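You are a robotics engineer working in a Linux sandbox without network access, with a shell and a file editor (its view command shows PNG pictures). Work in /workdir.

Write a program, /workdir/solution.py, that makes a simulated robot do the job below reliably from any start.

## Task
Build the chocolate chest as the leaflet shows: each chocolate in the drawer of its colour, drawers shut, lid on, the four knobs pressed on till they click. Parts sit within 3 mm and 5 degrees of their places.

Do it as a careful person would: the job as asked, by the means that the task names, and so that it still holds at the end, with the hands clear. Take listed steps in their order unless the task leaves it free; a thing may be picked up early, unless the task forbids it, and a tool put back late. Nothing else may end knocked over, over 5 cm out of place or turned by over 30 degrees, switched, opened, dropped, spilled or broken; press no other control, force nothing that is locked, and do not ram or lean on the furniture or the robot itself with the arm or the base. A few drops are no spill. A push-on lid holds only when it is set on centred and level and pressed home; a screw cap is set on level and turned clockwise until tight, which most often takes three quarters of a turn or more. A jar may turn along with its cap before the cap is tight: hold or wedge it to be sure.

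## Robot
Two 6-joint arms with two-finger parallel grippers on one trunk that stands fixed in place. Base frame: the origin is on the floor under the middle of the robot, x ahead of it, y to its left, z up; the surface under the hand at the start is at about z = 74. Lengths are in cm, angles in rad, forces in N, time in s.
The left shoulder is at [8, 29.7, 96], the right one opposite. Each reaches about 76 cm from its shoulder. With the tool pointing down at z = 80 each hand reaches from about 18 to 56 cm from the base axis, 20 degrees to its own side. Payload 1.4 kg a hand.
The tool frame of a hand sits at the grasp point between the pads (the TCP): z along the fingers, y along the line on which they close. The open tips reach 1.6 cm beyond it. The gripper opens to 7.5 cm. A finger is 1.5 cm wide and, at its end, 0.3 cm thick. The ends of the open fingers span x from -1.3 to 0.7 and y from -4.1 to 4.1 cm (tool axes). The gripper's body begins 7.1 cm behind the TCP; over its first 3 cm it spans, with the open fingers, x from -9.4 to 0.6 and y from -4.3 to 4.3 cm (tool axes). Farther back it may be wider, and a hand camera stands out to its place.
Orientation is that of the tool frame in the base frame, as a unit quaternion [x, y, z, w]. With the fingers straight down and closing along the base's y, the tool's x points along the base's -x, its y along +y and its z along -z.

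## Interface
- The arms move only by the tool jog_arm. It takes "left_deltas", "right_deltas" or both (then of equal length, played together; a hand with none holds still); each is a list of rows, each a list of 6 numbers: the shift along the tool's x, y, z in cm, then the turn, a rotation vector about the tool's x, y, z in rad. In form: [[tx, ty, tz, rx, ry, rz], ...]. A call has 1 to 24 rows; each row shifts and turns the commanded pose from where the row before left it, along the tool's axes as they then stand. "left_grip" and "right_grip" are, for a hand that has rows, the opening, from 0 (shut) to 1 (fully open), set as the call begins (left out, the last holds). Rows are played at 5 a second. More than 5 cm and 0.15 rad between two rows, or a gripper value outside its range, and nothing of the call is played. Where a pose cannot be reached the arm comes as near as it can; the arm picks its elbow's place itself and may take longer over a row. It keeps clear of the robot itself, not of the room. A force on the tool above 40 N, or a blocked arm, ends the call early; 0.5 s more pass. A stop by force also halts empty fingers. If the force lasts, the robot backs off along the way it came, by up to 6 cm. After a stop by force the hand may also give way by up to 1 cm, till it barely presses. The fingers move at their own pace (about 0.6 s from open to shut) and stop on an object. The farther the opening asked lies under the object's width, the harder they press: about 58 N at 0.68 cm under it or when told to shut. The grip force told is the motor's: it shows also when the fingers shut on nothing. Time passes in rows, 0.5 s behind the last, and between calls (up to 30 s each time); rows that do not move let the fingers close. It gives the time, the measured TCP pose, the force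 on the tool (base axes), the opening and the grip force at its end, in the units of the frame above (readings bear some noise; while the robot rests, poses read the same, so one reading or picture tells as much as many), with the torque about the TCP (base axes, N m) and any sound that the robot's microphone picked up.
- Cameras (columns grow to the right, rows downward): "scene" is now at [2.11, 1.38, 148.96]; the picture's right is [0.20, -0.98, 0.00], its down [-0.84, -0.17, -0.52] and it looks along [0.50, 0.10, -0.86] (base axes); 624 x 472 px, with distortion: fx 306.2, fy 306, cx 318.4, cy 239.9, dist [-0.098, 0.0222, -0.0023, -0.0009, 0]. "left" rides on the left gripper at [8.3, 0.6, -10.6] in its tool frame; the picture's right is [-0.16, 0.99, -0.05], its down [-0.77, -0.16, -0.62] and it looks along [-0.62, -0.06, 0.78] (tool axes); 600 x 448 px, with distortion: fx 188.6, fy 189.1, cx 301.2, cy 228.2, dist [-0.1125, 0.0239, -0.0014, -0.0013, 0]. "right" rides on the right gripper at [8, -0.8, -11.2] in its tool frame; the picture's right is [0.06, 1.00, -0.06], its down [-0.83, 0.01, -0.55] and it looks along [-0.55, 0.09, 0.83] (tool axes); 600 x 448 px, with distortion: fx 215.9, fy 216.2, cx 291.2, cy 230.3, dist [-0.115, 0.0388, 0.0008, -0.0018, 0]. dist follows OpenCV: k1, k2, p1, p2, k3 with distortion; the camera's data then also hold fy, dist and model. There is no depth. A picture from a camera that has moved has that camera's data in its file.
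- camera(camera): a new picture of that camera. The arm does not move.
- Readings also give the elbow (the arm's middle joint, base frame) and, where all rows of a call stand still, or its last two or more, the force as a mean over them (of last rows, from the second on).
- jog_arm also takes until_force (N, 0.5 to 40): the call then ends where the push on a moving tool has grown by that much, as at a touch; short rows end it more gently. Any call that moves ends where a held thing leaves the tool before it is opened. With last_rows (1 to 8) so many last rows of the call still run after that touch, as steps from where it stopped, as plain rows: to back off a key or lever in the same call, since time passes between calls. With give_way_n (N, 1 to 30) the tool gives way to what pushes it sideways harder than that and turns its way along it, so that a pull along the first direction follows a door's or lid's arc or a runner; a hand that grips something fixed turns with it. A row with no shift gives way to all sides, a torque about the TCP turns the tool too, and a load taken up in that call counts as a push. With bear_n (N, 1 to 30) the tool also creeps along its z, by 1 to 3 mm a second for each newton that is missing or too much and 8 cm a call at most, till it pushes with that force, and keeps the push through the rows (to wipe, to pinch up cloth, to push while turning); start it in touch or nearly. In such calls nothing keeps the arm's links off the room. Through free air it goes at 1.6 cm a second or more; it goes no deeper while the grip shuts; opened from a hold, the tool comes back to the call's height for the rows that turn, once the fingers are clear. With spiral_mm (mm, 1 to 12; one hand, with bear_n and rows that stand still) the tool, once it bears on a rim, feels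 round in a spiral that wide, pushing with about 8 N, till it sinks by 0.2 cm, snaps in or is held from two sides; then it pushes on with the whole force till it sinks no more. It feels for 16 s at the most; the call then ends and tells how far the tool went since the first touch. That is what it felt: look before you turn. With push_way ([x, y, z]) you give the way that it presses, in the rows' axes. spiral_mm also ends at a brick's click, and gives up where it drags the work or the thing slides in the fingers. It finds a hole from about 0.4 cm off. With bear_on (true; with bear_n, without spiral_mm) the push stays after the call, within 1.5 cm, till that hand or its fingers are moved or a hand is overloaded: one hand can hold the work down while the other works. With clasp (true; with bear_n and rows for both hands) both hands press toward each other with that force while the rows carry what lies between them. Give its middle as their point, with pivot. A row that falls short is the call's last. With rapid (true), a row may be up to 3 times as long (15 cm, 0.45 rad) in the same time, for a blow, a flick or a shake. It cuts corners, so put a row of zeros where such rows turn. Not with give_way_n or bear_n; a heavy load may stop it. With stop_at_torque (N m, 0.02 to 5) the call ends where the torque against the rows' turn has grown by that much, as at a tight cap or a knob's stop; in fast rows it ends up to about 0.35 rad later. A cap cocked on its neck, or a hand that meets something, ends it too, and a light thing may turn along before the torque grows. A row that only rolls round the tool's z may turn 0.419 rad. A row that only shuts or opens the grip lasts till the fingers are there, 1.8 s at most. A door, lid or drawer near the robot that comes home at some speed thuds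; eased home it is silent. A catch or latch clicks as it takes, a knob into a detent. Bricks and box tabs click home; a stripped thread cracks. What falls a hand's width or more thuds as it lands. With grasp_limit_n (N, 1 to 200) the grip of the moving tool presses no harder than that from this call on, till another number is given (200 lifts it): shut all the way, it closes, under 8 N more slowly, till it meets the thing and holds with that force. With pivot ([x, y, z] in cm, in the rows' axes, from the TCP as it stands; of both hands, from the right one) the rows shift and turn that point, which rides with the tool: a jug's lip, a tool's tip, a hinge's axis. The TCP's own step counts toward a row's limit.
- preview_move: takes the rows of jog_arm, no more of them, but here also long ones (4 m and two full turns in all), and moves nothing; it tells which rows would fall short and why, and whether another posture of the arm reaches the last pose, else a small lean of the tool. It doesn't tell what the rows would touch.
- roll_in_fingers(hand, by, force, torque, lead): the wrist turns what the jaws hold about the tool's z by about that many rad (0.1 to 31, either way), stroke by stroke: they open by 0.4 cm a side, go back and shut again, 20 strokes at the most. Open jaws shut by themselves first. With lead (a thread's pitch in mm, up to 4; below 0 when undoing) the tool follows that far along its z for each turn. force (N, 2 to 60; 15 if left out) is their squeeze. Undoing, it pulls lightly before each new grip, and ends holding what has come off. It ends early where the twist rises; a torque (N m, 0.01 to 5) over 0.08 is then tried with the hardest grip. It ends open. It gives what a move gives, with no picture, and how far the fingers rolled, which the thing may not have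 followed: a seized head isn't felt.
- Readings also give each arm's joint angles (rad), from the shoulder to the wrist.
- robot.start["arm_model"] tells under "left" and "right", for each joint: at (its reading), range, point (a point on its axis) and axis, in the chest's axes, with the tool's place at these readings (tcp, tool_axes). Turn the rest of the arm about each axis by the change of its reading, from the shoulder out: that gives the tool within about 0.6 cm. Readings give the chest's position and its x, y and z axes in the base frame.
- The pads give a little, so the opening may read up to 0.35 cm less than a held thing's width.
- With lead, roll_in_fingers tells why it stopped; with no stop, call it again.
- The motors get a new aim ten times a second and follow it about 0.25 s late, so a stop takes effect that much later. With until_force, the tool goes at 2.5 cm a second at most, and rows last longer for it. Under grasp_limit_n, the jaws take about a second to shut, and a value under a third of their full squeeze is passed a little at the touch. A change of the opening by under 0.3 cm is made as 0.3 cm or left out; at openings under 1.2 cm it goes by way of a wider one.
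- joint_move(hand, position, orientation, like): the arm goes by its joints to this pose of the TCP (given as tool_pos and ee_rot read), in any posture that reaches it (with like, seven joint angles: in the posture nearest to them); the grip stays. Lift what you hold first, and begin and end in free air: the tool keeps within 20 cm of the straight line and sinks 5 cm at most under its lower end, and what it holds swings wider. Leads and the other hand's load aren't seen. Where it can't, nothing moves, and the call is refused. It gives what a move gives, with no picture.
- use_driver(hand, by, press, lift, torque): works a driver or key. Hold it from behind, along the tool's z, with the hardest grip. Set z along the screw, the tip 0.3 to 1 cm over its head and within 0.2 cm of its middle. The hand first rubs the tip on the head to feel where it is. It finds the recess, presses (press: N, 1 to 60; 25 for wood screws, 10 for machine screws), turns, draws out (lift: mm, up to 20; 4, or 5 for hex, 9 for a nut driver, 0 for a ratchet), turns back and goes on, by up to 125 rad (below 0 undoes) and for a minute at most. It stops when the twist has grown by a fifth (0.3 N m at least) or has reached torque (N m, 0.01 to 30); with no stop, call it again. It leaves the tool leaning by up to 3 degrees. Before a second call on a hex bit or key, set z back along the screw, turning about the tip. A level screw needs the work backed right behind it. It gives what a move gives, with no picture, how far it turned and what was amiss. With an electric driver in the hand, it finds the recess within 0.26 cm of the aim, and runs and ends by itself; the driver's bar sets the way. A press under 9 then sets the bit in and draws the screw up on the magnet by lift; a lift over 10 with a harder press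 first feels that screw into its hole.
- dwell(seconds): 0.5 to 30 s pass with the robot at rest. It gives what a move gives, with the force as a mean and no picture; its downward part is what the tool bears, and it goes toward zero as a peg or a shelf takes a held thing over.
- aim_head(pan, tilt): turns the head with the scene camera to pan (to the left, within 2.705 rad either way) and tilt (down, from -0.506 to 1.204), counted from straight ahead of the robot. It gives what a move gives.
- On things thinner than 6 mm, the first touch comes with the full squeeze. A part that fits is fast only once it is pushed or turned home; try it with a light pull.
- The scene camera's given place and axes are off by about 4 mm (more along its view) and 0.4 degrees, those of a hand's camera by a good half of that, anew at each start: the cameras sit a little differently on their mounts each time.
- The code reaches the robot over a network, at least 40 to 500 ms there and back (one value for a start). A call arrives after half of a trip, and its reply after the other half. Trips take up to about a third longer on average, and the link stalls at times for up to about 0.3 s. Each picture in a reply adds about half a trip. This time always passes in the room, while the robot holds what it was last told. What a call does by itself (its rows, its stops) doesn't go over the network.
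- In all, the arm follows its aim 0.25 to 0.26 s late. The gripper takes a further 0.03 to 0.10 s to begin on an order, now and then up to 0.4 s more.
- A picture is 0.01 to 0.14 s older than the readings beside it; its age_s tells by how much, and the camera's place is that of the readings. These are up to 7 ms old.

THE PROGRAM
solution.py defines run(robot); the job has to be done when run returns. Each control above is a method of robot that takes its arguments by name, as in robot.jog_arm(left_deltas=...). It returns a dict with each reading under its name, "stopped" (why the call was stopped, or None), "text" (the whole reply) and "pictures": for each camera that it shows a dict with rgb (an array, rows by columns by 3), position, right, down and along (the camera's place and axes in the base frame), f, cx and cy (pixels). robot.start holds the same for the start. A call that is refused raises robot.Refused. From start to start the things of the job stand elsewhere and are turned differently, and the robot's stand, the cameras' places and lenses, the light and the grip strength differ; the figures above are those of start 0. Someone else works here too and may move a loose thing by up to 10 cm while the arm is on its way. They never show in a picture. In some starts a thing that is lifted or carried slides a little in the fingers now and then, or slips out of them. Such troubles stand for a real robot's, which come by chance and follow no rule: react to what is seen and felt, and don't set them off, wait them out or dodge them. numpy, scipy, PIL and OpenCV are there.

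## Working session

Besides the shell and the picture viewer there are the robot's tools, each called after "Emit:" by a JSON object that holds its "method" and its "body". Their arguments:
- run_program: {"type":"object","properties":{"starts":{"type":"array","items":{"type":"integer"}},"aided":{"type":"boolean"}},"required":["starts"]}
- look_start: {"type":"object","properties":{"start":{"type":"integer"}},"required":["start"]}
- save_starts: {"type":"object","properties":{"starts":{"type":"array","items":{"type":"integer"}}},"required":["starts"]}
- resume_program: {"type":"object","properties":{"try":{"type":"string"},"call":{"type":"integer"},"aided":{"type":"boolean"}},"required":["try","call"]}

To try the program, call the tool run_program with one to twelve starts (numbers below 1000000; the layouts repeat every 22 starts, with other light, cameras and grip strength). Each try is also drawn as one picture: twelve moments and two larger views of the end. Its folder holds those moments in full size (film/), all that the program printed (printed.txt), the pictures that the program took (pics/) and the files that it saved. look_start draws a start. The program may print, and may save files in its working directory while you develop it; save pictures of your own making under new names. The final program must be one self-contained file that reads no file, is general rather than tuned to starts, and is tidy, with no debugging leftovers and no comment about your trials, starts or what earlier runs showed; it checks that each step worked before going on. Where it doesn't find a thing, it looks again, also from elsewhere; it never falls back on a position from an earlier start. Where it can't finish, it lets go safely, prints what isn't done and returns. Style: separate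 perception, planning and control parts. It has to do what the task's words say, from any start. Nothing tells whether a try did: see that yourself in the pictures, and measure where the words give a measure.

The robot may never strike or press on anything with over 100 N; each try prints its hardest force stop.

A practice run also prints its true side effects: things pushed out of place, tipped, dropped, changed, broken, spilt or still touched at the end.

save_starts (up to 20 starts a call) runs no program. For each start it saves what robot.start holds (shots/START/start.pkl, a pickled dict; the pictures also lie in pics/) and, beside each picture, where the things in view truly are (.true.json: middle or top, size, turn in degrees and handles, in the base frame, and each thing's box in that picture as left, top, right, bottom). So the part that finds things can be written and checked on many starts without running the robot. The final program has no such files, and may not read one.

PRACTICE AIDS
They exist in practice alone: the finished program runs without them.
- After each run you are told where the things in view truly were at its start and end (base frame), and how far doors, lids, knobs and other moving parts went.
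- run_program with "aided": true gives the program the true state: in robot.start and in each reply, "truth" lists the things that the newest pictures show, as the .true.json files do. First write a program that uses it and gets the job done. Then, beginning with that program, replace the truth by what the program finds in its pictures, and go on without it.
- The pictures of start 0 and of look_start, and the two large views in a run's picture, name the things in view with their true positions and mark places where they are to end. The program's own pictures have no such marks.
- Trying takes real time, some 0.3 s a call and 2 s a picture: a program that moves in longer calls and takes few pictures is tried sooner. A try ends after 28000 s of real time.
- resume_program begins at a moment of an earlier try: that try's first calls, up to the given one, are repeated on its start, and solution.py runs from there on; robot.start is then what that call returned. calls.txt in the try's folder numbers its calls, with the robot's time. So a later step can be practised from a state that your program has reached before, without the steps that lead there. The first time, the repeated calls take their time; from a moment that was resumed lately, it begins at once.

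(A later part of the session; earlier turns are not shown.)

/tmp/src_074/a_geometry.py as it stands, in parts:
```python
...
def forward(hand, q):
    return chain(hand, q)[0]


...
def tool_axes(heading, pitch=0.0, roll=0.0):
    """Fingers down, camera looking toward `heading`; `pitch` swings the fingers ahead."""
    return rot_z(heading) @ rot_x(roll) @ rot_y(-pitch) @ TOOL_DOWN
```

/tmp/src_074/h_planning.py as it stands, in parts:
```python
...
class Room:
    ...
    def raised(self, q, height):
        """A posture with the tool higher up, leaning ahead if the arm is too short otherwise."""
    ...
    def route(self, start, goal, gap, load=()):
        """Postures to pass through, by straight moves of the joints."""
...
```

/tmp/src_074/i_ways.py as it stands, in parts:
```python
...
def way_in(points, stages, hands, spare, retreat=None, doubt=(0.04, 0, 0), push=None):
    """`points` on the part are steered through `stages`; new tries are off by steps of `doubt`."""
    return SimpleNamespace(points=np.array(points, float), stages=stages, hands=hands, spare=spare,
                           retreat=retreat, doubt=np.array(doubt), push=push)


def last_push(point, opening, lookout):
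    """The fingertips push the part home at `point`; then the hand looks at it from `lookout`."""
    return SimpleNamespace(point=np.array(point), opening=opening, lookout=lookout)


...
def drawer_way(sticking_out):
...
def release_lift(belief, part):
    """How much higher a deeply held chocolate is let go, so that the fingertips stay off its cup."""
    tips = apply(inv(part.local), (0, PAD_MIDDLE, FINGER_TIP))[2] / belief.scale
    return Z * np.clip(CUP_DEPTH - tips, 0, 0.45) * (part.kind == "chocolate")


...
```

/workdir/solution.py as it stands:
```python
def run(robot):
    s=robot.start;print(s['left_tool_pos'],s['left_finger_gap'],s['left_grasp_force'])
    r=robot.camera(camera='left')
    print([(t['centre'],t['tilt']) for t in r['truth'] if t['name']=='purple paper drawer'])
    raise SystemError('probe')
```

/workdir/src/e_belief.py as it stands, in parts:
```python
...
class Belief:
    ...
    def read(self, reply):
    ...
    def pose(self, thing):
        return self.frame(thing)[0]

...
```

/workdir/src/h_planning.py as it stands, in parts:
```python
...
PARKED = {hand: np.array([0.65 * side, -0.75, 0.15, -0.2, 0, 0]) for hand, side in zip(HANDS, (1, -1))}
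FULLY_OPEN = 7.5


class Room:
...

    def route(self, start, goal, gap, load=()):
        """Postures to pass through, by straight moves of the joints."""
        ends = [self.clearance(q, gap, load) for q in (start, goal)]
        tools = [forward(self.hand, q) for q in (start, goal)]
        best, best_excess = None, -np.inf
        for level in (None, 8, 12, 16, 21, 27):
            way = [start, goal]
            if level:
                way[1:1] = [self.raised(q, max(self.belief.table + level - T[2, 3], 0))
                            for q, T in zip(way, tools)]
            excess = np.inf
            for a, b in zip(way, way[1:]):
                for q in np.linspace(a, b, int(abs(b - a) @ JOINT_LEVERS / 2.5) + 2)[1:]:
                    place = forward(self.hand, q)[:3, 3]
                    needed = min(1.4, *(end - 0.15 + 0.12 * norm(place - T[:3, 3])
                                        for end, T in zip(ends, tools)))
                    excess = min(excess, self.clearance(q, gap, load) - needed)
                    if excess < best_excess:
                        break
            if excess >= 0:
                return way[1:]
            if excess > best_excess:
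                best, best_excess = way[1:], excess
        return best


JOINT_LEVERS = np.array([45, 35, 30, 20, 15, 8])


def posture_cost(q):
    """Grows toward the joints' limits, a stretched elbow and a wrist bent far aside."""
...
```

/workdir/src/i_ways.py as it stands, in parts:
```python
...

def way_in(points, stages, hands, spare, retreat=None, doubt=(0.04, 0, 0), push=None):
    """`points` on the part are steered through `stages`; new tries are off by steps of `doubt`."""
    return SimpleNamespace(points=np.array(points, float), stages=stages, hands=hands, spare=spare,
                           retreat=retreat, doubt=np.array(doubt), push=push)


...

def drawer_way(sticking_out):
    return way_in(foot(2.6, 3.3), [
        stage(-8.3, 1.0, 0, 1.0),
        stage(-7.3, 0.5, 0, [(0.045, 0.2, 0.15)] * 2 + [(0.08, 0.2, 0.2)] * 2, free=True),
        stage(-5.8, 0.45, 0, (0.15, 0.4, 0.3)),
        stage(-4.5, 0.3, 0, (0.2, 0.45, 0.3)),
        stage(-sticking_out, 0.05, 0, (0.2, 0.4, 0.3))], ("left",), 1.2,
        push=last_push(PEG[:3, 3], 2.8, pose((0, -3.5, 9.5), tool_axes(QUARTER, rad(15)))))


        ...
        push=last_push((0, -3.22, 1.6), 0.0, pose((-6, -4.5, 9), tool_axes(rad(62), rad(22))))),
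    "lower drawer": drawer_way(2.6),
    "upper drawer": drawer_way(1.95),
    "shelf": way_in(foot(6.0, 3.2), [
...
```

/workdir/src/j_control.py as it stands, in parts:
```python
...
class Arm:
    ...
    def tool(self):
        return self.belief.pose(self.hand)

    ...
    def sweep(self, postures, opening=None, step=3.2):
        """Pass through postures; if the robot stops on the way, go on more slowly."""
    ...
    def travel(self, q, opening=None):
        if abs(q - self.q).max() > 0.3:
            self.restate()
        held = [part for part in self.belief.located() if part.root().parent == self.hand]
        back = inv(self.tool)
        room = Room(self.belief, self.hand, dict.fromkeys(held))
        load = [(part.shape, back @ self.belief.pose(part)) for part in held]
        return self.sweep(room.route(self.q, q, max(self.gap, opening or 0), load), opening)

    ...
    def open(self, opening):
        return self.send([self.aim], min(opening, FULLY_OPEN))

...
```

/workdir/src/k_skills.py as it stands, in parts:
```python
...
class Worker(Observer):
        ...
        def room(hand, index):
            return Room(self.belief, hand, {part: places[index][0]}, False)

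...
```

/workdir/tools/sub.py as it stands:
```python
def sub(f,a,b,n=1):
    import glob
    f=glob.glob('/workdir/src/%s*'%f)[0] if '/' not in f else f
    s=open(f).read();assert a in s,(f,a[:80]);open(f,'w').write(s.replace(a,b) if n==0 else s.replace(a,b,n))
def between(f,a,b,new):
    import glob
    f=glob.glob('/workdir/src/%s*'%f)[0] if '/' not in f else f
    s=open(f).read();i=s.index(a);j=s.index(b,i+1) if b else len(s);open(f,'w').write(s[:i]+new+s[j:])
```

```bash
cd /workdir && cat src/k_skills.py
```

```text
# =============================================================================
# Skills 1: looking and searching
# =============================================================================

OVERVIEW = dict(pan=0.25, tilt=0.95)
SEARCH_GRID = ((55, 10), (55, 35), (35, 42), (28, 15), (35, -18), (55, -18))


class Observer:
    def __init__(self, robot):
        self.link, self.belief = Link(robot), Belief(robot.start)
        self.lenses = {hand: Lens(robot.start["pictures"][hand]) for hand in HANDS}
        self.arms = {hand: Arm(self.link, self.belief, hand) for hand in HANDS}
        add = self.belief.add_part
        self.carcass, self.lid, self.shelf = add("carcass"), add("lid"), add("shelf")
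        self.drawers = {flavour: add("drawer", flavour) for flavour in FLAVOURS}
        self.stand, self.divider = add("stand"), add("divider")
        self.chocolates = {flavour: add("chocolate", flavour) for flavour in FLAVOURS}
        self.knobs = [add("knob") for _ in BAYS]
        self.belief.put(self.divider, self.stand, pose(Z * STAND_FLOOR), np.zeros(6))
        self.table = None

    def park(self, hands=HANDS):
        for hand in hands:
            if abs(self.arms[hand].q - PARKED[hand]).max() > 0.1:
                self.arms[hand].travel(PARKED[hand])

    def use(self, hand):
        self.park([other(hand)])
        return self.arms[hand]

    def view(self, camera):
        shot = self.link.call("camera", camera=camera)["pictures"][camera]
        if camera not in self.lenses:
            self.lenses[camera] = Lens(shot)
        return View(self.belief, camera, self.lenses[camera], shot)

    def look(self, arm, *focus):
        """Take a picture with a hand. If nothing is where it should be, the hand itself is off."""
        view = self.view(arm.hand)
        track(view, focus)
        loose = [part for part in view.fits if part.parent is None]
        if sum(map(view.denies, loose)) > 1 and not any(map(view.confirms, loose)):
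            self.belief.loosen((arm.hand, "drift"), JOINT_DRIFT * 8)
            track(view, focus)
        return view

    def look_at(self, point, distance, *focus, hand=None, **wishes):
        """Look at a point with the given or else the nearer hand; with the other if need be."""
        first = hand or min(HANDS, key=lambda name: norm(point - ARM_BASE[name]))
        for name in (first, other(first)):
            arm = self.use(name)
            q = plan_view(self.belief, name, point, distance, room_needed=1.5, **wishes)
            if q is not None and not arm.holding() and arm.travel(q, FULLY_OPEN):
                break
        return self.look(arm, *focus)

    def inspect(self, part, **wishes):
        middle = apply(self.belief.pose(part), part.shape.middle)
        return self.look_at(middle, 19 + part.shape.radius, *part.lineage(), **wishes)

    def survey(self):
        """Look over the whole table from the head: what has moved, and what is missing?"""
        belief = self.belief
        self.park()
        belief.loosen("scene", HEAD_DOUBT * 0.3)
        view = self.view("scene")
        if self.table is None:
            self.table = table_outline(view)
            belief.walls.append(side_wall(self.table))
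        loose = [part for part in belief.located() if part.parent is None]
        track(view, loose)
        covers = [belief.pose(part) for part in belief.parts
                  if part.tumbled and not part.located and not part.is_round]
        for part in loose:
            if (view.denies(part) and view.fits[part].shown > 0.8 and view.fits[part].fill < 0.55
                    and all(norm((T - belief.pose(part))[:2, 3]) > 12 for T in covers)):
                part.located = False
        for part in belief.parts:
            if not part.located and not part.tumbled:
                find(view, part, self.table)
        return view

    def calibrate(self, arm):
        """Look at the large parts from unlike postures, which shows the arm's own errors."""
        belief, seen = self.belief, []
        ahead = np.array([42, ARM_BASE[arm.hand][1] / 2])
        targets = sorted((part for part in belief.located() if part.shape.radius > 4),
                         key=lambda part: norm(belief.pose(part)[:2, 3] - ahead) - 4 * part.shape.radius)
        for distance, room_needed in ((30, 7), (26, 5), (22, 3.5), (20, 3), (20, 3)):
            for part in targets:
                middle = apply(belief.pose(part), Z * part.shape.high[2] * 0.8)
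                q = plan_view(belief, arm.hand, middle, distance, seen, room_needed)
                if q is not None:
                    seen.append(q)
                    arm.travel(q, FULLY_OPEN)
                    view = self.view(arm.hand)
                    track_fingers(view)
                    track(view)
                    break

    def is_in_haunt(self, part):
        """Look whether a lost part is in the seat that it came from or was going to."""
        haunt, part.haunt = part.haunt, None
        if haunt is None or not haunt[0].root().located:
            return False
        self.belief.put(part, *haunt, ANY_WAY * 0.1)
        view = self.inspect(part, along=Z if part.kind == "chocolate" else None)
        if view.confirms(part) or track_part(view, part, 2.0 if part.kind == "drawer" else 0.7):
            part.tumbled = part.kind == "chocolate" and spot_in_drawer(view, part, part.parent) is None
        if part.tumbled:
            self.belief.lose(part)
        return part.located

    def likely_spots(self, part, view):
        """Where to look closely for a part that the head's view has not made out."""
        belief, last = self.belief, self.belief.pose(part)[:2, 3]
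        patches = sightings(view, part, joined(belief.pieces(part)), view.bodies().values(), self.table)
        spots = [spot for pixel in patches if (spot := on_level(view, pixel, 1.0))[0] < 78]
        if part.is_round and part.tumbled and self.lid.parent is None:
            spots += [apply(belief.pose(drawer), 2 * Z) for drawer in self.drawers.values()]
        behind_chest = belief.pose(self.carcass)[:2, 3] + (9, 0)
        spots.append(np.append(last if part.tumbled else behind_chest, belief.table + 1))
        spots = sorted(spots, key=lambda spot: norm(spot[:2] - last) or 8)[:6]
        return spots + [np.append(spot, belief.table + 1) for spot in SEARCH_GRID]

    def locate(self, part, untouched=False):
        """Look for a part till it is found: from the head, then closely from two sides."""
        part = part.root()
        if part.located or self.is_in_haunt(part):
            return
        view = self.survey()
        if part.located:
            return
        for spot in self.likely_spots(part, view):
            part.tumbled = not untouched
            view = self.look_at(spot, 23 + part.shape.radius, along=Z)
            if part.tumbled and find_in_drawers(view, part):
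                return
            if make_out(view, part, self.table, spot):
                mouth = self.belief.pose(part)[:3, 2] if part.kind == "drawer" else None
                view = self.inspect(part, hand=view.name, unlike=[self.arms[view.name].q], along=mouth)
                if make_out(view, part, self.table) or not view.denies(part):
                    return
                part.located = False
        raise Trouble(f"the {part.name} is not to be seen")


# =============================================================================
# Skills 2: picking up, setting down and changing the grasp
# =============================================================================

SQUEEZE = {"sides": 6.0, "faces": 6.0}
FINGER_END = np.array([-0.1, PAD_MIDDLE, FINGER_TIP - 0.25])
HANDOVER = pose((37, 16, 21), rot_z(rad(65)))


def is_frail(part, grasp):
    """Chocolate keeps a dent, and card buckles between its edges."""
    return part.kind == "chocolate" or grasp.style in ("ends", "edges") and part.kind != "knob"


class Worker(Observer):
    def __init__(self, robot):
        super().__init__(robot)
        self.home, self.failed_grasps = None, []

    def go(self, arm, tool, opening=None):
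        q = posture(self.belief, arm.hand, tool, 0.0)
        if q is None or not arm.travel(q, opening):
            raise Trouble(f"the {arm.hand} hand does not get to its place")

    def is_still_there(self, arm, part, may_step_aside):
        """Look at a part that is about to be grasped; from elsewhere, if something hides it."""
        sought = self.stand if part.parent is self.stand else part
        view = self.look(arm, sought, sought.root())
        track_fingers(view)
        if sought.parent is None and may_step_aside and not view.tells_of(sought):
            view = self.inspect(sought, hand=arm.hand)
            self.use(arm.hand)
        if sought.parent is None and view.tells_of(sought):
            if sought.tumbled or view.fits[sought].merit < 1.35:
                make_out(view, sought, self.table)
        if view.denies(sought) and sought.parent not in HANDS:
            if view.fits[sought].support < 0.3 or view.fits[sought].fill < 0.7:
                self.belief.lose(sought)
        return sought.located

    def approach(self, arm, part, grasp):
        """Bring the open jaws round a part; False if it lies otherwise than planned for."""
        belief, planned = self.belief, self.belief.pose(part)

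        def target():
            return belief.pose(part) @ tool_in_part(grasp, belief.scale)

        for distance in (7, 2.5):
            q = posture(belief, arm.hand, backed_off(target(), distance), 0.01)
            if q is not None:
                arm.travel(q, opening_for(grasp, belief.scale))
                if not self.is_still_there(arm, part, distance > 5):
                    self.failed_grasps.append((arm.hand, grasp))
                    raise Trouble(f"the {part.name} is not where it was")
                if ((np.array(separation(planned, belief.pose(part))) > (1.5, 0.25)).any()
                        or posture(belief, arm.hand, target(), 0.01) is None):
                    return False
        if separation(arm.tool, target())[0] > 5 or not any(
                arm.trim(target(), tool_gauge(target(), tolerance)) for tolerance in (0.15, 0.35)):
            self.failed_grasps.append((arm.hand, grasp))
            arm.withdraw()
            raise Trouble(f"the hand does not get to the {part.name}")
        if grasp.press is not None:
            arm.glide([shifted(target(), belief.pose(part)[:3, :3] @ grasp.press)], step=0.2)
        return True

    def pick(self, arm, part, grasp):
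        """Shut the jaws that stand round a part, and lift it; till then the grasp counts as failed."""
        belief, giver = self.belief, self.arms.get(part.parent)
        width, seated = grasp.width * belief.scale, isinstance(part.parent, Part)
        up = belief.pose(part)[:3, :3] @ grasp.lean[:, 2] if seated else Z
        self.failed_grasps.append((arm.hand, grasp))
        if is_frail(part, grasp):
            caught = arm.shut_lightly(width)
        else:
            arm.shut(SQUEEZE.get(grasp.style, FULL_SQUEEZE))
            caught = arm.gap >= min(width - 0.28, 0.1)
        if not caught or abs(arm.gap + 0.08 - width) > (1.2 if part is self.lid else 0.4):
            arm.open(opening_for(grasp, belief.scale))
            arm.withdraw()
            raise Trouble(f"the fingers have missed the {part.name}")
        part.haunt = (part.parent, part.local) if seated else None
        self.take_hold(arm, part, grasp)
        if giver:
            giver.open(FULLY_OPEN)
            giver.withdraw(-giver.tool[:3, 2])
        if grasp.style == "peg":
            arm.glide([shifted(arm.tool, belief.pose(part)[:3, :3] @ (0, -8, 0.6))], step=0.5)
        arm.lift(up)
        self.check_hold(arm, part, self.look(arm, part))
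        self.failed_grasps.pop()

    def take_hold(self, arm, part, grasp):
        """The pads centre the part and lay its faces flat against them."""
        belief = self.belief
        belief.attach(part, arm.hand)
        belief.loosen(part, (0.06, 0.3, 0.06, 0.08, 0.02, 0.08))
        R = part.local[:3, :3]
        lever, closing = R @ grasp.point * belief.scale, R @ grasp.axes[:, 1]
        J = np.array([[*Y, *np.cross(lever, Y)], [0, 0, 0, *X], [0, 0, 0, *Z]])
        error = np.r_[PAD_MIDDLE - part.local[1, 3] - lever[1], np.cross(closing, Y)[::2]]
        flat = 0.025 if grasp.style in ("round", "ends", "edges") else 0.005
        information = np.diag(np.array([0.04, flat, flat]) ** -2)
        belief.update(belief.columns(part, J), information, information @ error)
        arm.grasp = settled(grasp)

    def check_hold(self, arm, part, view):
        """The jaws tell little of a thin wall or of a light hold; then the picture decides."""
        width, light = arm.grasp.width * self.belief.scale, is_frail(part, arm.grasp)
        felt = arm.gap > min(0.45 * width, 1.0) and (arm.squeeze > 0.5 or not light)
        seen = (width < 0.25 or light) and not view.denies(part) and self.is_between_fingers(part)
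        if not (felt or seen):
            self.belief.lose(part)
            arm.open(opening_for(arm.grasp, self.belief.scale))
            raise Trouble(f"the {part.name} is not in the hand")
        if view.denies(part) and view.fits[part].fill < 0.85 and not track_part(view, part, 1.5):
            raise Trouble(f"the {part.name} has shifted in the hand")
        if part.kind == "drawer" and part.local[1, :3] @ arm.grasp.axes[:, 1] < 0:
            raise Trouble(f"the {part.name} is the wrong way round")
        if not self.is_between_fingers(part):
            raise Trouble(f"the {part.name} is sliding out of the hand")

    def is_between_fingers(self, part):
        tips = apply(inv(part.local), FINGER_END) / self.belief.scale
        outside = norm(tips - np.clip(tips, part.shape.low, part.shape.high))
        return outside < 0.35 + 0.5 * part.is_round

    def let_go(self, arm, part, parent, local, spare=None, way=None):
        self.belief.put(part, parent, local, (ON_TABLE if parent is None else ANY_WAY) * 0.12)
        part.tumbled = False
        arm.open(max(arm.gap, 0) + (spare or arm.grasp.spare))
        arm.withdraw(way)

    def set_down(self, arm, part, T):
        belief = self.belief
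        for height in (2.0, 1.2, 0.6):
            q = posture(belief, arm.hand, shifted(T, Z * height) @ inv(part.local), 0.01)
            if q is not None and arm.travel(q):
                break
        else:
            raise Trouble(f"the {part.name} does not get to its place")
        view = self.look(arm, part)
        if view.denies(part):
            track_part(view, part, 1.5)
        above = shifted(T, Z * 0.4) @ inv(part.local)
        arm.trim(above, gauge(above, apply(T, part.shape.boxes[0]), np.eye(3), (0.3, 0.3, 0.12)))
        arm.glide([shifted(above, -Z * 0.5)], step=0.3)
        rest = come_to_rest(belief, part, belief.pose(part))
        unsure = part.tumbled and (part.is_round or part.kind == "drawer" and tilt_of(rest) < 0.15)
        self.let_go(arm, part, None, shifted(rest, -Z * belief.table))
        part.tumbled, part.haunt = not lies_upright(belief, part), None
        part.glimpses = [[Guess(1.7, 0, rest, False)]]
        if unsure or self.look(arm, part).denies(part):
            belief.lose(part)
            self.locate(part)

    def ground(self, part):
        zone = work_zone(self.home, self.belief.scale)
        return FreeGround(self.belief, part, self.table, zone[:0] if part is self.carcass else zone)

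    def stations(self, part):
        return self.ground(part).stations()

    def put_aside(self, arm):
        """Set a held part down: right below if there is room, else in a free place."""
        belief, part = self.belief, arm.holding()
        room, tool = Room(belief, arm.hand, {part: None}, False), inv(part.local)
        self.use(arm.hand)
        places = [come_to_rest(belief, part, belief.pose(part))] + [T for T, _ in self.stations(part)]
        lost = [belief.pose(gone) for gone in belief.parts if not gone.located]
        places.sort(key=lambda T: any(norm((T - last)[:2, 3]) < 11 for last in lost))
        for fall, T in itertools.product((0, 0.6, 1.2, 2.5), places):
            q = posture(belief, arm.hand, shifted(T, Z * (fall + 0.6)) @ tool, 0.03)
            if q is not None and room.clearance(q, arm.gap + 2, [(part.shape, part.local)]) > 0.4:
                return self.set_down(arm, part, shifted(T, Z * fall))
        raise Trouble(f"there is no place for the {part.name}")

    def pull_out(self, drawer):
        """Take a drawer out of the chest by its peg; gives the arm."""
        arm = self.use("left")
        if not self.approach(arm, drawer, PEG_GRASP):
            raise Trouble(f"the {drawer.name} has been moved")
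        self.pick(arm, drawer, PEG_GRASP)
        return arm

    def empty(self, drawer):
        """The fingers do not get round what lies loose in a drawer, so it is tipped out."""
        belief = self.belief
        if drawer.parent is self.carcass:
            arm = self.pull_out(drawer)
        else:
            arm = self.fetch(drawer, lambda _, g: 0 if (g.style, g.pitch) == ("sides", 42) else None)
        way = plan_tipping(belief, arm.hand, drawer, self.ground(drawer).spots()[:4])
        if way is None or not (arm.travel(way[0]) and arm.sweep(way[1:])):
            raise Trouble(f"the {drawer.name} cannot be tipped")
        shaken = way[-1] + np.eye(6)[0] * 0.06 * -np.sign(way[-1][4])
        arm.send((arm.steps(way[-1], shaken, 4.5) + arm.steps(shaken, way[-1], 4.5)) * 6)
        for part in belief.family(drawer)[1:]:
            belief.lose(part)
        arm.sweep([q - np.eye(6)[1] * 0.06 for q in way[::-1]])
        self.put_aside(arm)

    def draw_out(self, part):
        """A part that cannot be grasped is looked at anew; if that has been done, it is shifted."""
        stroke = part.tumbled and plan_stroke(self.belief, part)
        if stroke:
            hand, first, last = stroke
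            arm, down = self.use(hand), -Z * lies_flat(self.belief, part)
            self.go(arm, shifted(first, Z), 0)
            self.look(arm, part)
            arm.glide([shifted(first, down * 0.8), shifted(last, down * (0.6 + part.local[2, 3]))])
            arm.withdraw(Z)
        self.belief.lose(part)

    def hold_out(self, plate):
        """A plate that lies flat is taken by its edges and held upright for the other hand."""
        belief = self.belief

        def end_cost(hand, grasp):
            square, sticks_out = abs(grasp.axes[0, 2]) > 0.99, grasp.point[1] * grasp.axes[1, 0] < -1
            return 0 if hand == "right" and square and sticks_out else None

        if plate.local[2, 3] > 0.5 and plan_stroke(belief, plate):
            self.draw_out(plate)
        arm = self.fetch(plate, end_cost)
        plate.local = max(half_turns(belief, plate, plate.local), key=lambda T: T[2, 0] + T[0, 1])
        self.go(arm, shifted(HANDOVER, Z * belief.table) @ inv(plate.local))
        self.check_hold(arm, plate, self.look(arm, plate))

    def fetch(self, part, end_cost):
        """Get a part into a hand with a grasp that `end_cost` accepts; gives the arm."""
        belief = self.belief
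        for _ in range(9):
            self.locate(part)
            if part.tumbled and part.parent in self.drawers.values():
                self.empty(part.parent)
                raise Trouble(f"the {part.name} had fallen into a drawer")
            holder = self.arms.get(part.parent)
            if holder and end_cost(holder.hand, holder.grasp) is not None:
                return self.use(holder.hand)
            if holder and part is not self.divider:
                self.put_aside(holder)
                continue
            if part.kind == "drawer" and part.facing < FACING_SURE and lies_upright(belief, part):
                self.inspect(part, along=belief.pose(part)[:3, 1])
            stands = part is not self.divider or not lies_upright(belief, part)
            hands = [hand for hand in HANDS if not self.arms[hand].holding()]
            leg = plan_pick(belief, part, hands, end_cost, self.stations(part) if stands else [],
                            self.failed_grasps)
            if leg is None:
                if part.parent is None:
                    self.draw_out(part)
                raise Trouble(f"there is no way to grasp the {part.name}")
            hand, grasp, station = leg
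            arm = self.arms[hand] if holder else self.use(hand)
            if self.approach(arm, part, grasp):
                self.pick(arm, part, grasp)
                if station is not None:
                    self.set_down(self.use(hand), part, station)
        raise Trouble(f"the {part.name} does not come to hand")

    def move(self, part, places):
        """Move a part over the table to the first of some places (pose, cost) that it can go to."""
        @lru_cache(maxsize=None)
        def room(hand, index):
            return Room(self.belief, hand, {part: places[index][0]}, False)

        def best_place(hand, grasp):
            for index, (T, toll) in enumerate(places):
                cost = grasp_cost(room(hand, index), grasp, T, 0.05 if part.parent == hand else 0.12)
                if cost is not None:
                    return cost + toll, T
            return None, None

        arm = self.fetch(part, lambda hand, grasp: best_place(hand, grasp)[0])
        self.set_down(arm, part, best_place(arm.hand, arm.grasp)[1])

    def stand_up(self, drawer):
        """A fallen drawer may hide its open side, so it has to be seen upright before it is used."""
        if not lies_upright(self.belief, drawer):
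            self.move(drawer, [place for place in self.stations(drawer) if tilt_of(place[0]) < 0.15])
        if not lies_upright(self.belief, drawer):
            raise Trouble(f"the {drawer.name} does not stand upright")
```

```bash
cd /workdir && cat src/l_fitting.py src/m_job.py; cat tools/sub.py tools/build.sh dev/x3.py
```

```text
# =============================================================================
# Skills 3: fitting parts into the chest
# =============================================================================

PRESS_FORCES = (4, 7, 10, 13, 16, 20)


class Fitter(Worker):
    def place_on(self, parent, local):
        return self.belief.pose(parent) @ self.belief.scaled(local)

    def watch(self, arm, part, *others):
        view = self.look(arm, part, *others, self.carcass)
        if part.parent == arm.hand:
            self.check_hold(arm, part, view)
        if view.denies(self.carcass) and not track_part(view, self.carcass, 2.0):
            raise Trouble("the chest is not where it was")
        return view

    def go_to_chest(self, arm, tool, opening=None):
        """Travel to the chest, and make sure that nobody has moved it meanwhile."""
        chest, before = self.carcass, self.belief.pose(self.carcass)
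        self.go(arm, tool, opening)
        view = self.look(arm, chest, *filter(None, [arm.holding()]))
        if (view.denies(chest) and not track_part(view, chest, 2.0)
                or separation(before, self.belief.pose(chest))[0] > 1.5):
            self.survey()
            raise Trouble("the chest has been moved")

    def look_from_side(self, arm, plate):
        """A hand sees a plate that it holds only edge on, so the other hand looks at its face."""
        helper, T = self.arms[other(arm.hand)], self.belief.pose(plate)
        q = plan_view(self.belief, helper.hand, T[:3, 3] + Z, 29, along=T[:3, 0])
        if q is not None and helper.travel(q, FULLY_OPEN):
            self.belief.loosen(plate, freedom(plate) * 0.3)
            self.look(helper, plate, self.carcass)
        self.park([helper.hand])

    def steer(self, arm, part, parent, local, points, step):
        """Move, look and correct till points of the held part are where `local` puts them."""
        def goal():
            place = self.place_on(parent, local)
            tool = place @ inv(part.local)
            return tool, gauge(tool, apply(place, points * self.belief.scale),
                               self.belief.pose(parent)[:3, :3], step.tolerance)

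        chest = self.belief.pose(self.carcass)
        for _ in range(4 if step.free else 2):
            tool, care = goal()
            if step.free:
                arm.trim(tool, care * 1.2)
            else:
                arm.glide([tool], step=0.35, care=care)
            self.watch(arm, part, self.carcass if part.kind == "knob" else parent)
            if arm.miss(*goal()) < 1:
                return True
            if separation(chest, self.belief.pose(self.carcass))[0] > 0.35:
                return False
        return step.free and arm.miss(*goal()) < 2.5

    def guide(self, arm, step, aim, turn):
        """Lead a held part through the stages of its way; False where it catches."""
        part, parent = step.part, step.parent
        self.watch(arm, part, parent)
        if part is self.divider:
            self.look_from_side(arm, part)
        if part.kind == "knob":
            self.back_chest(parent)
        self.link.clicks, points = 0, apply(inv(turn), step.way.points)
        through = all(self.steer(arm, part, parent, aim @ stage_.offset @ turn, points, stage_)
                      for stage_ in step.way.stages[1:])
        if part.kind != "knob":
            return through
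        part.fast = (through or self.link.clicks > 0) and self.press_home(arm, part, parent)
        return part.fast

    def insert(self, step):
        """Fetch a part and put it into its seat; where it catches, draw back and aim anew."""
        belief, part, parent, seat, way = self.belief, *step
        seating = plan_seating(belief, part, self.place_on(parent, seat), way)
        arm = self.fetch(part, lambda hand, grasp: seating(hand, grasp)[0])
        turn = seating(arm.hand, arm.grasp)[1]

        def tool_at(stage_):
            return self.place_on(parent, seat @ stage_.offset @ turn) @ inv(part.local)

        self.go_to_chest(arm, tool_at(way.stages[0]))
        rest = belief.scaled(seat) @ pose(R=rot_z(yaw_of(turn)))
        part.haunt, is_in = None if part is self.divider else (parent, rest), False
        for step_aside in (0, 1, -1, 2, -2):
            aim = seat @ pose(way.doubt * step_aside + release_lift(belief, part))
            try:
                is_in = self.guide(arm, step, aim, turn)
            finally:
                if not is_in and arm.holding():
                    arm.glide([tool_at(stage_) for stage_ in way.stages[1::-1]])
            if is_in:
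                short = (inv(self.place_on(parent, seat)) @ belief.pose(part))[1, 3]
                self.let_go(arm, part, parent, shifted(rest, Y * short * (part.kind == "drawer")),
                            way.spare, way.retreat)
                return self.check_seat(arm, part)
        part.tumbled = part.is_round
        raise Trouble(f"the {part.name} does not go in")

    def check_seat(self, arm, part):
        """Look at a part that has been let go; from above, if it does not show from here."""
        view = self.watch(arm, part, part.parent)
        if not view.confirms(part):
            view = self.inspect(part, hand=arm.hand, along=Z)
        if view.denies(part) and view.fits[part].fill < 0.8:
            self.belief.lose(part)
            raise Trouble(f"the {part.name} has not stayed in its seat")

    def back_chest(self, drawer):
        """Set the right hand's fingertips against the back wall, behind a drawer's peg."""
        belief, arm, chest = self.belief, self.arms["right"], self.carcass
        tool, opening = plan_backing(belief, chest, drawer)
        if tool is None:
            raise Trouble("the right hand does not get behind the chest")
        if (np.array(separation(arm.tool, belief.pose(chest) @ tool)) > (1.5, 0.1)).any():
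            self.go(arm, belief.pose(chest) @ shifted(tool, 1.2 * Y), opening)
        self.look(arm, chest)
        arm.glide([belief.pose(chest) @ shifted(tool, -0.05 * Y)], step=0.4)
        self.look(arm, chest)

    def press_home(self, arm, knob, drawer):
        """Press a knob against the backing hand, ever harder till it clicks.

        If no click is heard, a light pull tells: a knob that is fast takes the drawer along.
        """
        backer, push = self.arms["right"], self.belief.pose(self.carcass)[:3, 1]
        rest = {arm: arm.q, backer: backer.q}
        for force in PRESS_FORCES:
            if self.link.clicks or not clasp(rest, {arm: push * force, backer: -push * force}):
                break
        clasp(rest, dict.fromkeys(rest, np.zeros(3)))
        if self.link.clicks:
            return True
        arm.glide([shifted(arm.tool, -0.9 * push)], step=0.3)
        self.watch(arm, knob, drawer)
        return separation(self.belief.pose(knob), self.place_on(drawer, PEG))[0] < 0.15

    def push_home(self, step):
        """Push a part that lies in the chest to the back, with both fingertips."""
        belief, arm, part, push = self.belief, self.use("left"), step.part, step.way.push
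        seat, has_knob = belief.scaled(step.seat), any(kin.fast for kin in belief.family(part))
        tips = seat @ pose(push.point * belief.scale, tool_axes(QUARTER, rad(44)))

        def tool(ahead, up=0.0):
            return belief.pose(self.carcass) @ shifted(tips, (0, ahead, up)) @ pose((0.6, 0, -FINGER_TIP))

        for beyond in (0.15, 0.3, 0.45):
            start = min(part.local[1, 3] - seat[1, 3], 0) - 1.2 - 1.9 * has_knob
            self.go(arm, tool(start), push.opening)
            arm.trim(tool(start), tool_gauge(tool(start), (0.1 + 0.1 * push.opening, ) * 2 + (0.3,)))
            arm.glide([tool(beyond)], step=0.35, care=tool_gauge(tool(beyond), 0.2))
            belief.put(part, self.carcass, seat, freedom(part) * 0.2)
            arm.glide([tool(start), tool(start - 0.5, 3.0)], step=1.5)
            self.go(arm, belief.pose(self.carcass) @ seat @ push.lookout, FULLY_OPEN)
            self.check_seat(arm, part)
            if self.sits(step):
                return
        if part is self.divider:
            belief.attach(part, None)
        elif not has_knob:
            self.pull_out(part)
        raise Trouble(f"the {part.name} does not go home")

    def sits(self, step):
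        """Whether a part was in its seat when last seen. It cannot be too deep or too far back."""
        part = step.part
        off = inv(self.belief.scaled(step.seat)) @ part.local
        distance = norm(np.clip(off[:3, 3], (-1, -1, 0), (1, part.is_round, 1)))
        return (part.located and part.parent is step.parent and not part.tumbled
                and (part.fast or part.kind != "knob")
                and distance < (0.18 if step.way.push else 0.28) and tilt_of(off) < rad(4)
                and norm(off[:3, 3]) < 0.6)


# =============================================================================
# The job
# =============================================================================

Step = namedtuple("Step", "part parent seat way")
TRIES = 10
OTHER_GAZES = (dict(pan=0.15, tilt=0.65), dict(pan=0.6, tilt=0.8), dict(pan=-0.25, tilt=0.8))


class Builder(Fitter):
    def __init__(self, robot):
        super().__init__(robot)
        self.steps, self.divider_kept = [], False

    def prepare(self):
        """Read the leaflet, find the parts and learn the errors of both arms."""
        for hand in HANDS:
            self.arms[hand].sweep([PARKED[hand]])
        self.steps = self.leaflet_steps(self.read_order())
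        self.survey()
        for hand in HANDS:
            self.calibrate(self.use(hand))
        for part in self.belief.parts:
            with suppress(Trouble):
                self.locate(part, untouched=True)

    def read_order(self):
        votes = Counter()
        for gaze in (OVERVIEW, *OTHER_GAZES):
            self.link.call("aim_head", **gaze)
            votes.update(read_leaflet(self.view("scene")))
            (order, best), (_, second) = votes.most_common(2)
            if best > 1.15 * second:
                self.link.call("aim_head", **OVERVIEW)
                return order
        raise Trouble("the leaflet cannot be read")

    def leaflet_steps(self, order):
        """What the leaflet shows, in its order; `order` gives each bay's colour."""
        def frame_step(part):
            return Step(part, self.carcass, SEATS[part.kind], WAYS_IN[part.kind])

        def row_steps(bays, way):
            drawers = [Step(self.drawers[order[bay]], self.carcass, BAYS[bay], way) for bay in bays]
            return drawers + [Step(self.chocolates[order[bay]], self.drawers[order[bay]], CUP,
                                   WAYS_IN["chocolate"]) for bay in bays]

        return [frame_step(self.divider), *row_steps((1, 0), WAYS_IN["lower drawer"]),
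                frame_step(self.shelf), *row_steps((3, 2), WAYS_IN["upper drawer"]),
                frame_step(self.lid),
                *(Step(knob, self.drawers[order[bay]], PEG, WAYS_IN["knob"])
                  for knob, bay in zip(self.knobs, (1, 0, 3, 2)))]

    def make_room(self, wanted):
        """Have the chest stand at its building place, with nothing but `wanted` near its front."""
        belief, chest = self.belief, self.carcass
        self.locate(chest)
        if self.home is None:
            self.home = plan_home(belief, chest, self.table)
        self.home[2, 3] = belief.table
        astray = (np.array(separation(belief.pose(chest), self.home)) > (2.5, 0.2)).any()
        astray &= self.lid.parent is not chest
        place, margin = (self.home, 2.0) if astray else (belief.pose(chest), 1.0)
        for part in in_the_way(belief, chest, place, margin):
            if part is not self.stand and (astray or part is not wanted):
                self.move(part, self.stations(part))
        if astray:
            self.move(chest, [(self.home, 0)])

    def fit(self, step):
        part = step.part
        for earlier in self.steps[:[s.part for s in self.steps].index(part)]:
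            if not self.sits(earlier):
                self.fit(earlier)
        self.locate(part)
        self.make_room(part)
        if part is self.divider and part.parent is None and abs(self.belief.pose(part)[2, 0]) > 0.75:
            self.hold_out(part)
        if part.kind == "drawer" and part.parent is None:
            self.stand_up(part)
        if not (self.sits(step) or step.way.push and part.parent is step.parent):
            self.insert(step)
        if step.way.push:
            self.push_home(step)
        if part.kind == "chocolate" and not self.sits(step):
            self.belief.lose(part)
            self.locate(part)
        if not self.sits(step):
            part.tumbled = part.kind == "chocolate"
            raise Trouble(f"the {part.name} does not sit right")

    def check_front(self):
        """Look at the finished chest, and put right what has moved."""
        arm, chest = self.use("left"), self.carcass
        lookout = pose((0, -8.5, 10.5), tool_axes(QUARTER, rad(35)))
        self.go_to_chest(arm, self.belief.pose(chest) @ lookout, FULLY_OPEN)
        self.watch(arm, self.lid, *self.drawers.values())
        for step in self.steps:
            if step.part.kind in ("drawer", "lid") and not self.sits(step):
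                self.fit(step)

    def take_stock(self):
        """Empty the hands and see anew where everything is.

        The divider cannot stand by itself, so it gets a second chance in the hand.
        """
        for arm in self.arms.values():
            if arm.holding() is self.divider:
                self.divider_kept = not self.divider_kept
                if self.divider_kept:
                    continue
            if arm.holding():
                self.put_aside(arm)
        self.survey()
        for part in self.belief.parts:
            if part.tumbled:
                self.locate(part)

    def persist(self, action, *arguments):
        """Try again after a setback, or after a picture that the fitting could make nothing of."""
        for _ in range(TRIES):
            try:
                if self.steps:
                    self.take_stock()
                return action(*arguments)
            except (Trouble, ValueError, ArithmeticError, cv2.error) as trouble:
                print(f"Setback: {trouble}.")
        raise Trouble("too many setbacks in one step")

    def build(self):
        self.persist(self.prepare)
        for step in self.steps:
            self.persist(self.fit, step)
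        self.persist(self.check_front)

    def clear_hands(self):
        for arm in self.arms.values():
            with suppress(Trouble):
                if arm.holding():
                    self.put_aside(arm)
        with suppress(Trouble):
            self.park()


def run(robot):
    builder = Builder(robot)
    try:
        builder.build()
        print("The chest is built.")
    except Trouble as trouble:
        missing = [step.part.name for step in builder.steps if not builder.sits(step)]
        print(f"Stopped: {trouble}. Not done: {', '.join(missing) or 'the checks'}.")
    finally:
        builder.clear_hands()
def sub(f,a,b,n=1):
    import glob
    f=glob.glob('/workdir/src/%s*'%f)[0] if '/' not in f else f
    s=open(f).read();assert a in s,(f,a[:80]);open(f,'w').write(s.replace(a,b) if n==0 else s.replace(a,b,n))
def between(f,a,b,new):
    import glob
    f=glob.glob('/workdir/src/%s*'%f)[0] if '/' not in f else f
    s=open(f).read();i=s.index(a);j=s.index(b,i+1) if b else len(s);open(f,'w').write(s[:i]+new+s[j:])
#!/bin/sh
cd /workdir; mkdir -p ck
if [ -n "$1" ]; then (echo 'import os;os.environ["OPENBLAS_NUM_THREADS"]="1"'; cat src/*.py dev/aid.py dev/hooks.py dev/$1.py) > solution.py; else cat src/*.py > solution.py; fi
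python3 -m py_compile solution.py && wc -l solution.py
def experiment(job,name):
    if name is None:
        job.persist(job.prepare);log(job.belief.scale,job.belief.table);checkpoint(job,'-1')
    try:
        for n,step in list(enumerate(job.steps))[int(name)+1 if name else 0:]:
            job.persist(job.fit,step);checkpoint(job,str(n))
        job.persist(job.check_front);[true_seat(job,s) for s in job.steps];print('DONE')
    except Trouble as t:print(t)
    job.clear_hands()
TRIES=5
```

```bash
cd /workdir && cat > /tmp/e1.py <<'EOF'
exec(open('/workdir/tools/sub.py').read())
between('h_','    def route(self, start','JOINT_LEVERS = np',
'''    def route(self, start, goal, gaps, load=()):
        """Postures to pass through by straight moves of the joints, with the jaws at any of `gaps`."""
        def clearance(q):
            return min(self.clearance(q, gap, load) for gap in gaps)

        ends = [clearance(q) for q in (start, goal)]
        tools = [forward(self.hand, q) for q in (start, goal)]
        best, best_excess = None, -np.inf
        for level in (None, 8, 12, 16, 21, 27):
            way = [start, goal]
            if level:
                way[1:1] = [self.raised(q, max(self.belief.table + level - T[2, 3], 0))
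                            for q, T in zip(way, tools)]
            excess = np.inf
            for q in waypoints(way):
                place = forward(self.hand, q)[:3, 3]
                needed = min(1.4, *(end - 0.15 + 0.12 * norm(place - T[:3, 3])
                                    for end, T in zip(ends, tools)))
                excess = min(excess, clearance(q) - needed)
                if excess < best_excess:
                    break
            if excess >= 0:
                return way[1:]
            if excess > best_excess:
                best, best_excess = way[1:], excess
        return best


def waypoints(way):
    """Postures along a way, closer together near its corners."""
    for a, b in zip(way, way[1:]):
        for angle in np.linspace(0, math.pi, int(abs(b - a) @ JOINT_LEVERS / 1.8) + 3)[1:]:
            yield a + (b - a) * (1 - math.cos(angle)) / 2


''')
sub('h_','''JOINT_LEVERS = np.array([45, 35, 30, 20, 15, 8])


''','')
sub('h_','FULLY_OPEN = 7.5\n','FULLY_OPEN = 7.5\nJOINT_LEVERS = np.array([45, 35, 30, 20, 15, 8])\n')
sub('j_','''        return self.sweep(room.route(self.q, q, max(self.gap, opening or 0), load), opening)''',
'''        gaps = [self.gap] + [opening] * (opening is not None and abs(opening - self.gap) > 0.3)
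        return self.sweep(room.route(self.q, q, gaps, load), opening)''')
sub('l_','''            self.go(arm, tool(start), push.opening)
''','''            self.go(arm, tool(start - 1.0, 2.0), push.opening)
''')
sub('i_','''def way_in(points, stages, hands, spare, retreat=None, doubt=(0.04, 0, 0), push=None):
    """`points` on the part are steered through `stages`; new tries are off by steps of `doubt`."""
    return SimpleNamespace(points=np.array(points, float), stages=stages, hands=hands, spare=spare,
                           retreat=retreat, doubt=np.array(doubt), push=push)
''','''def way_in(points, stages, hands, spare, retreat=None, doubt=(0.04, 0, 0), tries=(0, 1, -1, 2, -2),
           push=None):
    """`points` on the part are steered through `stages`; `tries` are off by multiples of `doubt`."""
    return SimpleNamespace(points=np.array(points, float), stages=stages, hands=hands, spare=spare,
                           retreat=retreat, side_steps=np.outer(tries, doubt), push=push)
''')
sub('i_','def drawer_way(sticking_out):','def drawer_way(sticking_out, lookout_height):\n    lookout = pose((0, -3.5, lookout_height), tool_axes(QUARTER, rad(15)))')
sub('i_','''        push=last_push(PEG[:3, 3], 2.8, pose((0, -3.5, 9.5), tool_axes(QUARTER, rad(15)))))''',
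'''        tries=(0, 1, -1, 3, -3, 6, -6), push=last_push(PEG[:3, 3], 2.8, lookout))''')
sub('i_','drawer_way(2.6)','drawer_way(2.6, 11.2)')
sub('i_','drawer_way(1.95)','drawer_way(1.95, 9.5)')
sub('l_','''        for step_aside in (0, 1, -1, 2, -2):
            aim = seat @ pose(way.doubt * step_aside + release_lift(belief, part))''',
'''        for side_step in way.side_steps:
            aim = seat @ pose(side_step + release_lift(belief, part))''')
EOF
python3 /tmp/e1.py; grep -n "doubt\b\|\.route(" dev/hooks.py dev/x*.py src/*.py | head -20; cat dev/hooks.py; tools/build.sh x3
```

```text
src/f_tracker.py:73:        doubt = self.doubt() * search
src/f_tracker.py:74:        if doubt > 2.0:
src/f_tracker.py:75:            self.lock_on(doubt)
src/f_tracker.py:78:        if doubt > 1.0:
src/f_tracker.py:103:    def doubt(self):
src/f_tracker.py:106:    def lock_on(self, doubt):
src/f_tracker.py:110:        top = int(np.clip(math.log2(min(doubt, self.zoom * self.body[0].radius / 2)), 1, 4))
src/g_search.py:169:    doubt = [0.9, 0.9, 0.9, 0.18, 0.18, 0.18] if askew else [0.6, 0.6, 0.3, 0.01, 0.01, 0.12]
src/g_search.py:170:    loose = np.vstack([adjoint(back @ pose(apply(T, shape.middle))) * doubt, np.zeros(6)])
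src/i_ways.py:13:def way_in(points, stages, hands, spare, retreat=None, doubt=(0.04, 0, 0), tries=(0, 1, -1, 2, -2),
src/i_ways.py:15:    """`points` on the part are steered through `stages`; `tries` are off by multiples of `doubt`."""
src/i_ways.py:17:                           retreat=retreat, side_steps=np.outer(tries, doubt), push=push)
src/j_control.py:165:        return self.sweep(room.route(self.q, q, gaps, load), opening)

import pickle,os,time,sys,traceback
class Spy:
    def __init__(s,robot):s.r=robot;s.start=robot.start;s.Refused=robot.Refused;s.n=0;s.clock=robot.start.get('clock',0);s.truth=None
    def __getattr__(s,k):
        if k.startswith('__'):raise AttributeError(k)
        def f(**kw):
            s.n+=1
            try:r=getattr(s.r,k)(**kw)
            except s.Refused as e:s.n-=1;log('REFUSED',k,e);raise
            s.clock=r.get('clock',s.clock);s.truth=r.get('truth',s.truth) if k=='camera' else s.truth
            if k!='camera':s.last=r
            if k=='camera':s.sum=int(np.asarray(r['pictures'][kw['camera']]['rgb']).sum(dtype='i8'))
            if r.get('stopped'):log('STOP',r['stopped'][:150])
            extra=[l for l in r['text'].split('\n') if l and not l.startswith(('clock','left','right','chest','head'))]
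            if extra and k!='camera' and not r.get('stopped') and not (len(extra)==1 and 'stops so far' in extra[0]):log('TEXT',' | '.join(extra)[:260])
            return r
        return f
SPY=None
def log(*a):
    with open('log.txt','a') as f:print('[%d %.0fs]'%(SPY.n,SPY.clock),*[round(float(x),2) if isinstance(x,(float,np.floating)) else x for x in a],file=f)
def mm(T):return (untwist(T)*([10]*3+[57.3]*3)).round(1)
_track=track
def track(view,focus=(),**kw):
    B=view.belief;C0=view.camera()[0];before={p:p.local.copy() for p in focus}
    _track(view,focus,**kw)
    if view.name!='scene':
        log('look',view.name[0],mm(inv(C0)@view.camera()[0]),sum(f.good for f in view.fits.values()),*['| %s %s'%(p.name,'%d %.2f %.2f %.2f %s'%(f.good,f.support,f.fill,f.shown,mm(inv(before[p])@p.local)) if (f:=view.fits.get(p)) else 'unseen') for p in dict.fromkeys(focus)])
    dump(view,focus)
def dump(view,focus):
    B=view.belief;os.makedirs('ov',exist_ok=True)
    placed=view.bodies()
    pickle.dump((view.name,view.lens.gain,view.told,inv(view.camera()[0])@pose(Z*(B.table+MAT)),B.arms[view.name].gap if view.name!='scene' else 0,
        [((k.kind,k.flavour) if isinstance(k,Part) else k,T,s,view.confirms(k),k in view.fits,k in focus) for k,(sh,T,s) in placed.items() if isinstance(k,Part) or k==view.name],SPY.sum,view.camera()[0],SPY.truth),open('ov/%03d.pkl'%SPY.n,'wb'))
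def wrap_method(cls,name,pre=None,post=None):
    f=getattr(cls,name)
    def g(s,*a,**k):
        if pre:pre(s,*a,**k)
        r=f(s,*a,**k)
        if post:post(s,r,*a,**k)
        return r
    g.__name__=name;setattr(cls,name,g)
wrap_method(Worker,'approach',lambda s,a,p,g:log('PICK',p.name,a.hand,g.style,g.point,g.pitch,round(57.3*norm(rot_log(g.lean))),'at',where(s.belief,p)))
wrap_method(Worker,'take_hold',lambda s,a,p,g:log('gap',a.gap,'of',g.width*s.belief.scale,SPY.last[a.hand+'_grasp_force']))
wrap_method(Worker,'set_down',lambda s,a,p,T:log('SETDOWN',p.name,T[:2,3].round(),round(math.degrees(yaw_of(T))),T[2,:3].round(1)))
wrap_method(Observer,'survey',None,lambda s,r:log('SURVEY missing',[p.name for p in s.belief.parts if not p.located],'wall',s.belief.walls[0],'off',offs(s.belief)))
wrap_method(Observer,'look_at',lambda s,p,*a,**k:log('LOOKAT',p.round()))
def where(B,p):
    T=B.pose(p);return '%s %d up %s'%((T[:3,3]-Z*B.table).round(1),math.degrees(yaw_of(T)),T[2,:3].round(1))
def offs(B):
    L=parse_truth(SPY.truth or []);out=[]
    for p in B.located():
        m=apply(B.pose(p),p.shape.middle*B.scale);c=[(norm(m-t['centre']),T) for k,T,t in L if k==p.name]
        if c:
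            d,T=min(c,key=lambda x:x[0]);a=0 if p.is_round else abs(math.degrees(wrap(yaw_of(T)-yaw_of(B.pose(p)),math.pi*(1+(p.kind=='carcass')))))
            if d>1.5 or a>12:out.append('%s %.1f %d'%(p.name,d,a))
    return out
_mo=make_out
def make_out(view,part,table,spot=None):
    t=time.process_time();r=_mo(view,part,table,spot);seen={}
    for g in sorted(part.glimpses[0] if part.glimpses else [],key=lambda g:-g.score):seen.setdefault('askew' if g.askew else '%d%d%d'%tuple(g.pose[2,:3].round()),round(float(g.score),2))
    m=apply(view.belief.pose(part),part.shape.middle);tr=sorted([(round(float(norm(m-t['centre'])),1),t['yaw'],t['tilt']) for k,T,t in parse_truth(SPY.truth or []) if k==part.name])[:1]
    log('FIND',part.name,r,*([view.fits[part].merit,where(view.belief,part)] if r else []),*['%s:%s'%x for x in seen.items()],'%.0fs'%(time.process_time()-t),'true',*tr)
    dump(view,[part])
    return r
def true_seat(job,step):
    L=parse_truth(SPY.truth or []);B=job.belief;C=[T for k,T,t in L if k=='carcass']
    if not C:return
    want=B.scaled(step.seat) if step.parent is job.carcass else B.scaled([s.seat for s in job.steps if s.part is step.parent][0])@B.scaled(step.seat)
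    want=apply(want,step.part.shape.middle*B.scale)
    c=[((apply(inv(C[0]),t['centre'])-want)*10,t['tilt']) for k,T,t in L if k==step.part.name]
    if c:e,t=min(c,key=lambda x:norm(x[0]));log('TRUE',step.part.name,e.round(1),t)
def _steer(s,r,arm,p,par,local,pts,step):
    pl=s.place_on(par,local);R=s.belief.pose(par)[:3,:3];k=s.belief.scale
    e=(apply(s.belief.pose(p),pts*k)-apply(pl,pts*k))@R*10
    log('STEER',p.name,step.offset[1:3,3],r,e[0].round(1),e[-1].round(1),'F',np.round(SPY.last[arm.hand+'_ft_force']))
wrap_method(Fitter,'steer',None,_steer)
wrap_method(Fitter,'insert',None,lambda s,r,st:log('INSERTED',st.part.name,mm(inv(s.belief.scaled(st.seat))@st.part.local)))
wrap_method(Fitter,'push_home',None,lambda s,r,st:log('SHUT',st.part.name,mm(inv(s.belief.scaled(st.seat))@st.part.local)))
wrap_method(Builder,'fit',None,lambda s,r,st:true_seat(s,st))
wrap_method(Arm,'relax',lambda s:log('RELAX',s.hand,((s.aim-s.q)*1000).round()))
def _glide(s,r,poses,*a,**k):
    q=s.motors(poses[-1])
    log('  glide',s.hand[0],r,'left',mm(inv(poses[-1])@s.tool),'aim-q',((s.aim-s.q)*1000).round().astype(int),'way',getattr(s,'way',np.zeros(6)).astype(int),'dq',None if q is None else ((q-s.q)*1000).round().astype(int),'q2 %.2f'%s.q[2])
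wrap_method(Arm,'glide',None,_glide)
wrap_method(Arm,'nudge',None,lambda s,r,T,c:_glide(s,'nudge',[T]))
_print=print
def print(*a,**k):
    if 'file' not in k:
        log('PRINT',*a)
        if sys.exception() and not isinstance(sys.exception(),Trouble):log('EXC',traceback.format_exc())
    _print(*a,**k)
def checkpoint(job,name):
    job.arms['left'].send([job.arms['left'].aim]);job.link.robot=None
    class P(pickle.Pickler):
        def persistent_id(s,o):
            return o.__name__ if isinstance(o,type) and globals().get(o.__name__) is o and (o is Step or o.__module__==Part.__module__) else None
    f='/workdir/ck/%.1f_%.2f.pkl'%(SPY.clock,SPY.last['left_tool_pos'][0]);P(open(f,'wb')).dump((job,name,SPY.n))
    job.link.robot=SPY
    log('CHECKPOINT',name)
def refresh(job):
    for p in job.belief.parts:p.shape=shape_of(p.kind,p.flavour);[p.__dict__.setdefault(k,v) for k,v in vars(Part(p.kind,p.flavour)).items()]
    d=[s.part.flavour for s in job.steps if s.part.kind=='drawer'];job.steps=job.leaflet_steps([d[1],d[0],d[3],d[2]])
def restore(robot):
    import glob
    class U(pickle.Unpickler):
        def persistent_load(s,n):return globals()[n]
    key=lambda f:(lambda c,x:abs(c-robot.start['clock'])+5*abs(x-robot.start['left_tool_pos'][0]))(*map(float,os.path.basename(f)[:-4].split('_')))
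    f=min(sorted(glob.glob('/workdir/ck/*.pkl'),key=os.path.getmtime)[::-1],key=key);job,name,SPY.n=U(open(f,'rb')).load();log('RESTORED',f,name,key(f))
    job.link.robot=SPY;refresh(job)
    return job,name
def run(robot):
    global SPY
    SPY=Spy(robot);t0=time.process_time()
    job,name=restore(robot) if robot.start.get('clock',0)>1 else (Builder(SPY),None)
    try:experiment(job,name)
    except Exception:
        log(traceback.format_exc());_print(traceback.format_exc()[-700:])
    _print('cpu %.0f calls %d'%(time.process_time()-t0,SPY.n))
_clasp=clasp
def clasp(rest,forces):
    r=_clasp(rest,forces);log('CLASP',norm(list(forces.values())[0]),r,next(iter(rest)).link.clicks,*[mm(inv(forward(a.hand,q))@forward(a.hand,a.q)) for a,q in rest.items()],*[np.round(SPY.last[h+'_ft_force']) for h in HANDS]);return r
_rl=read_leaflet
def read_leaflet(v):
    r=_rl(v);log('LEAFLET',[(''.join(c[0] for c in o),round(s,2)) for o,s in Counter(r).most_common(2)]);return r
3392 solution.py
```

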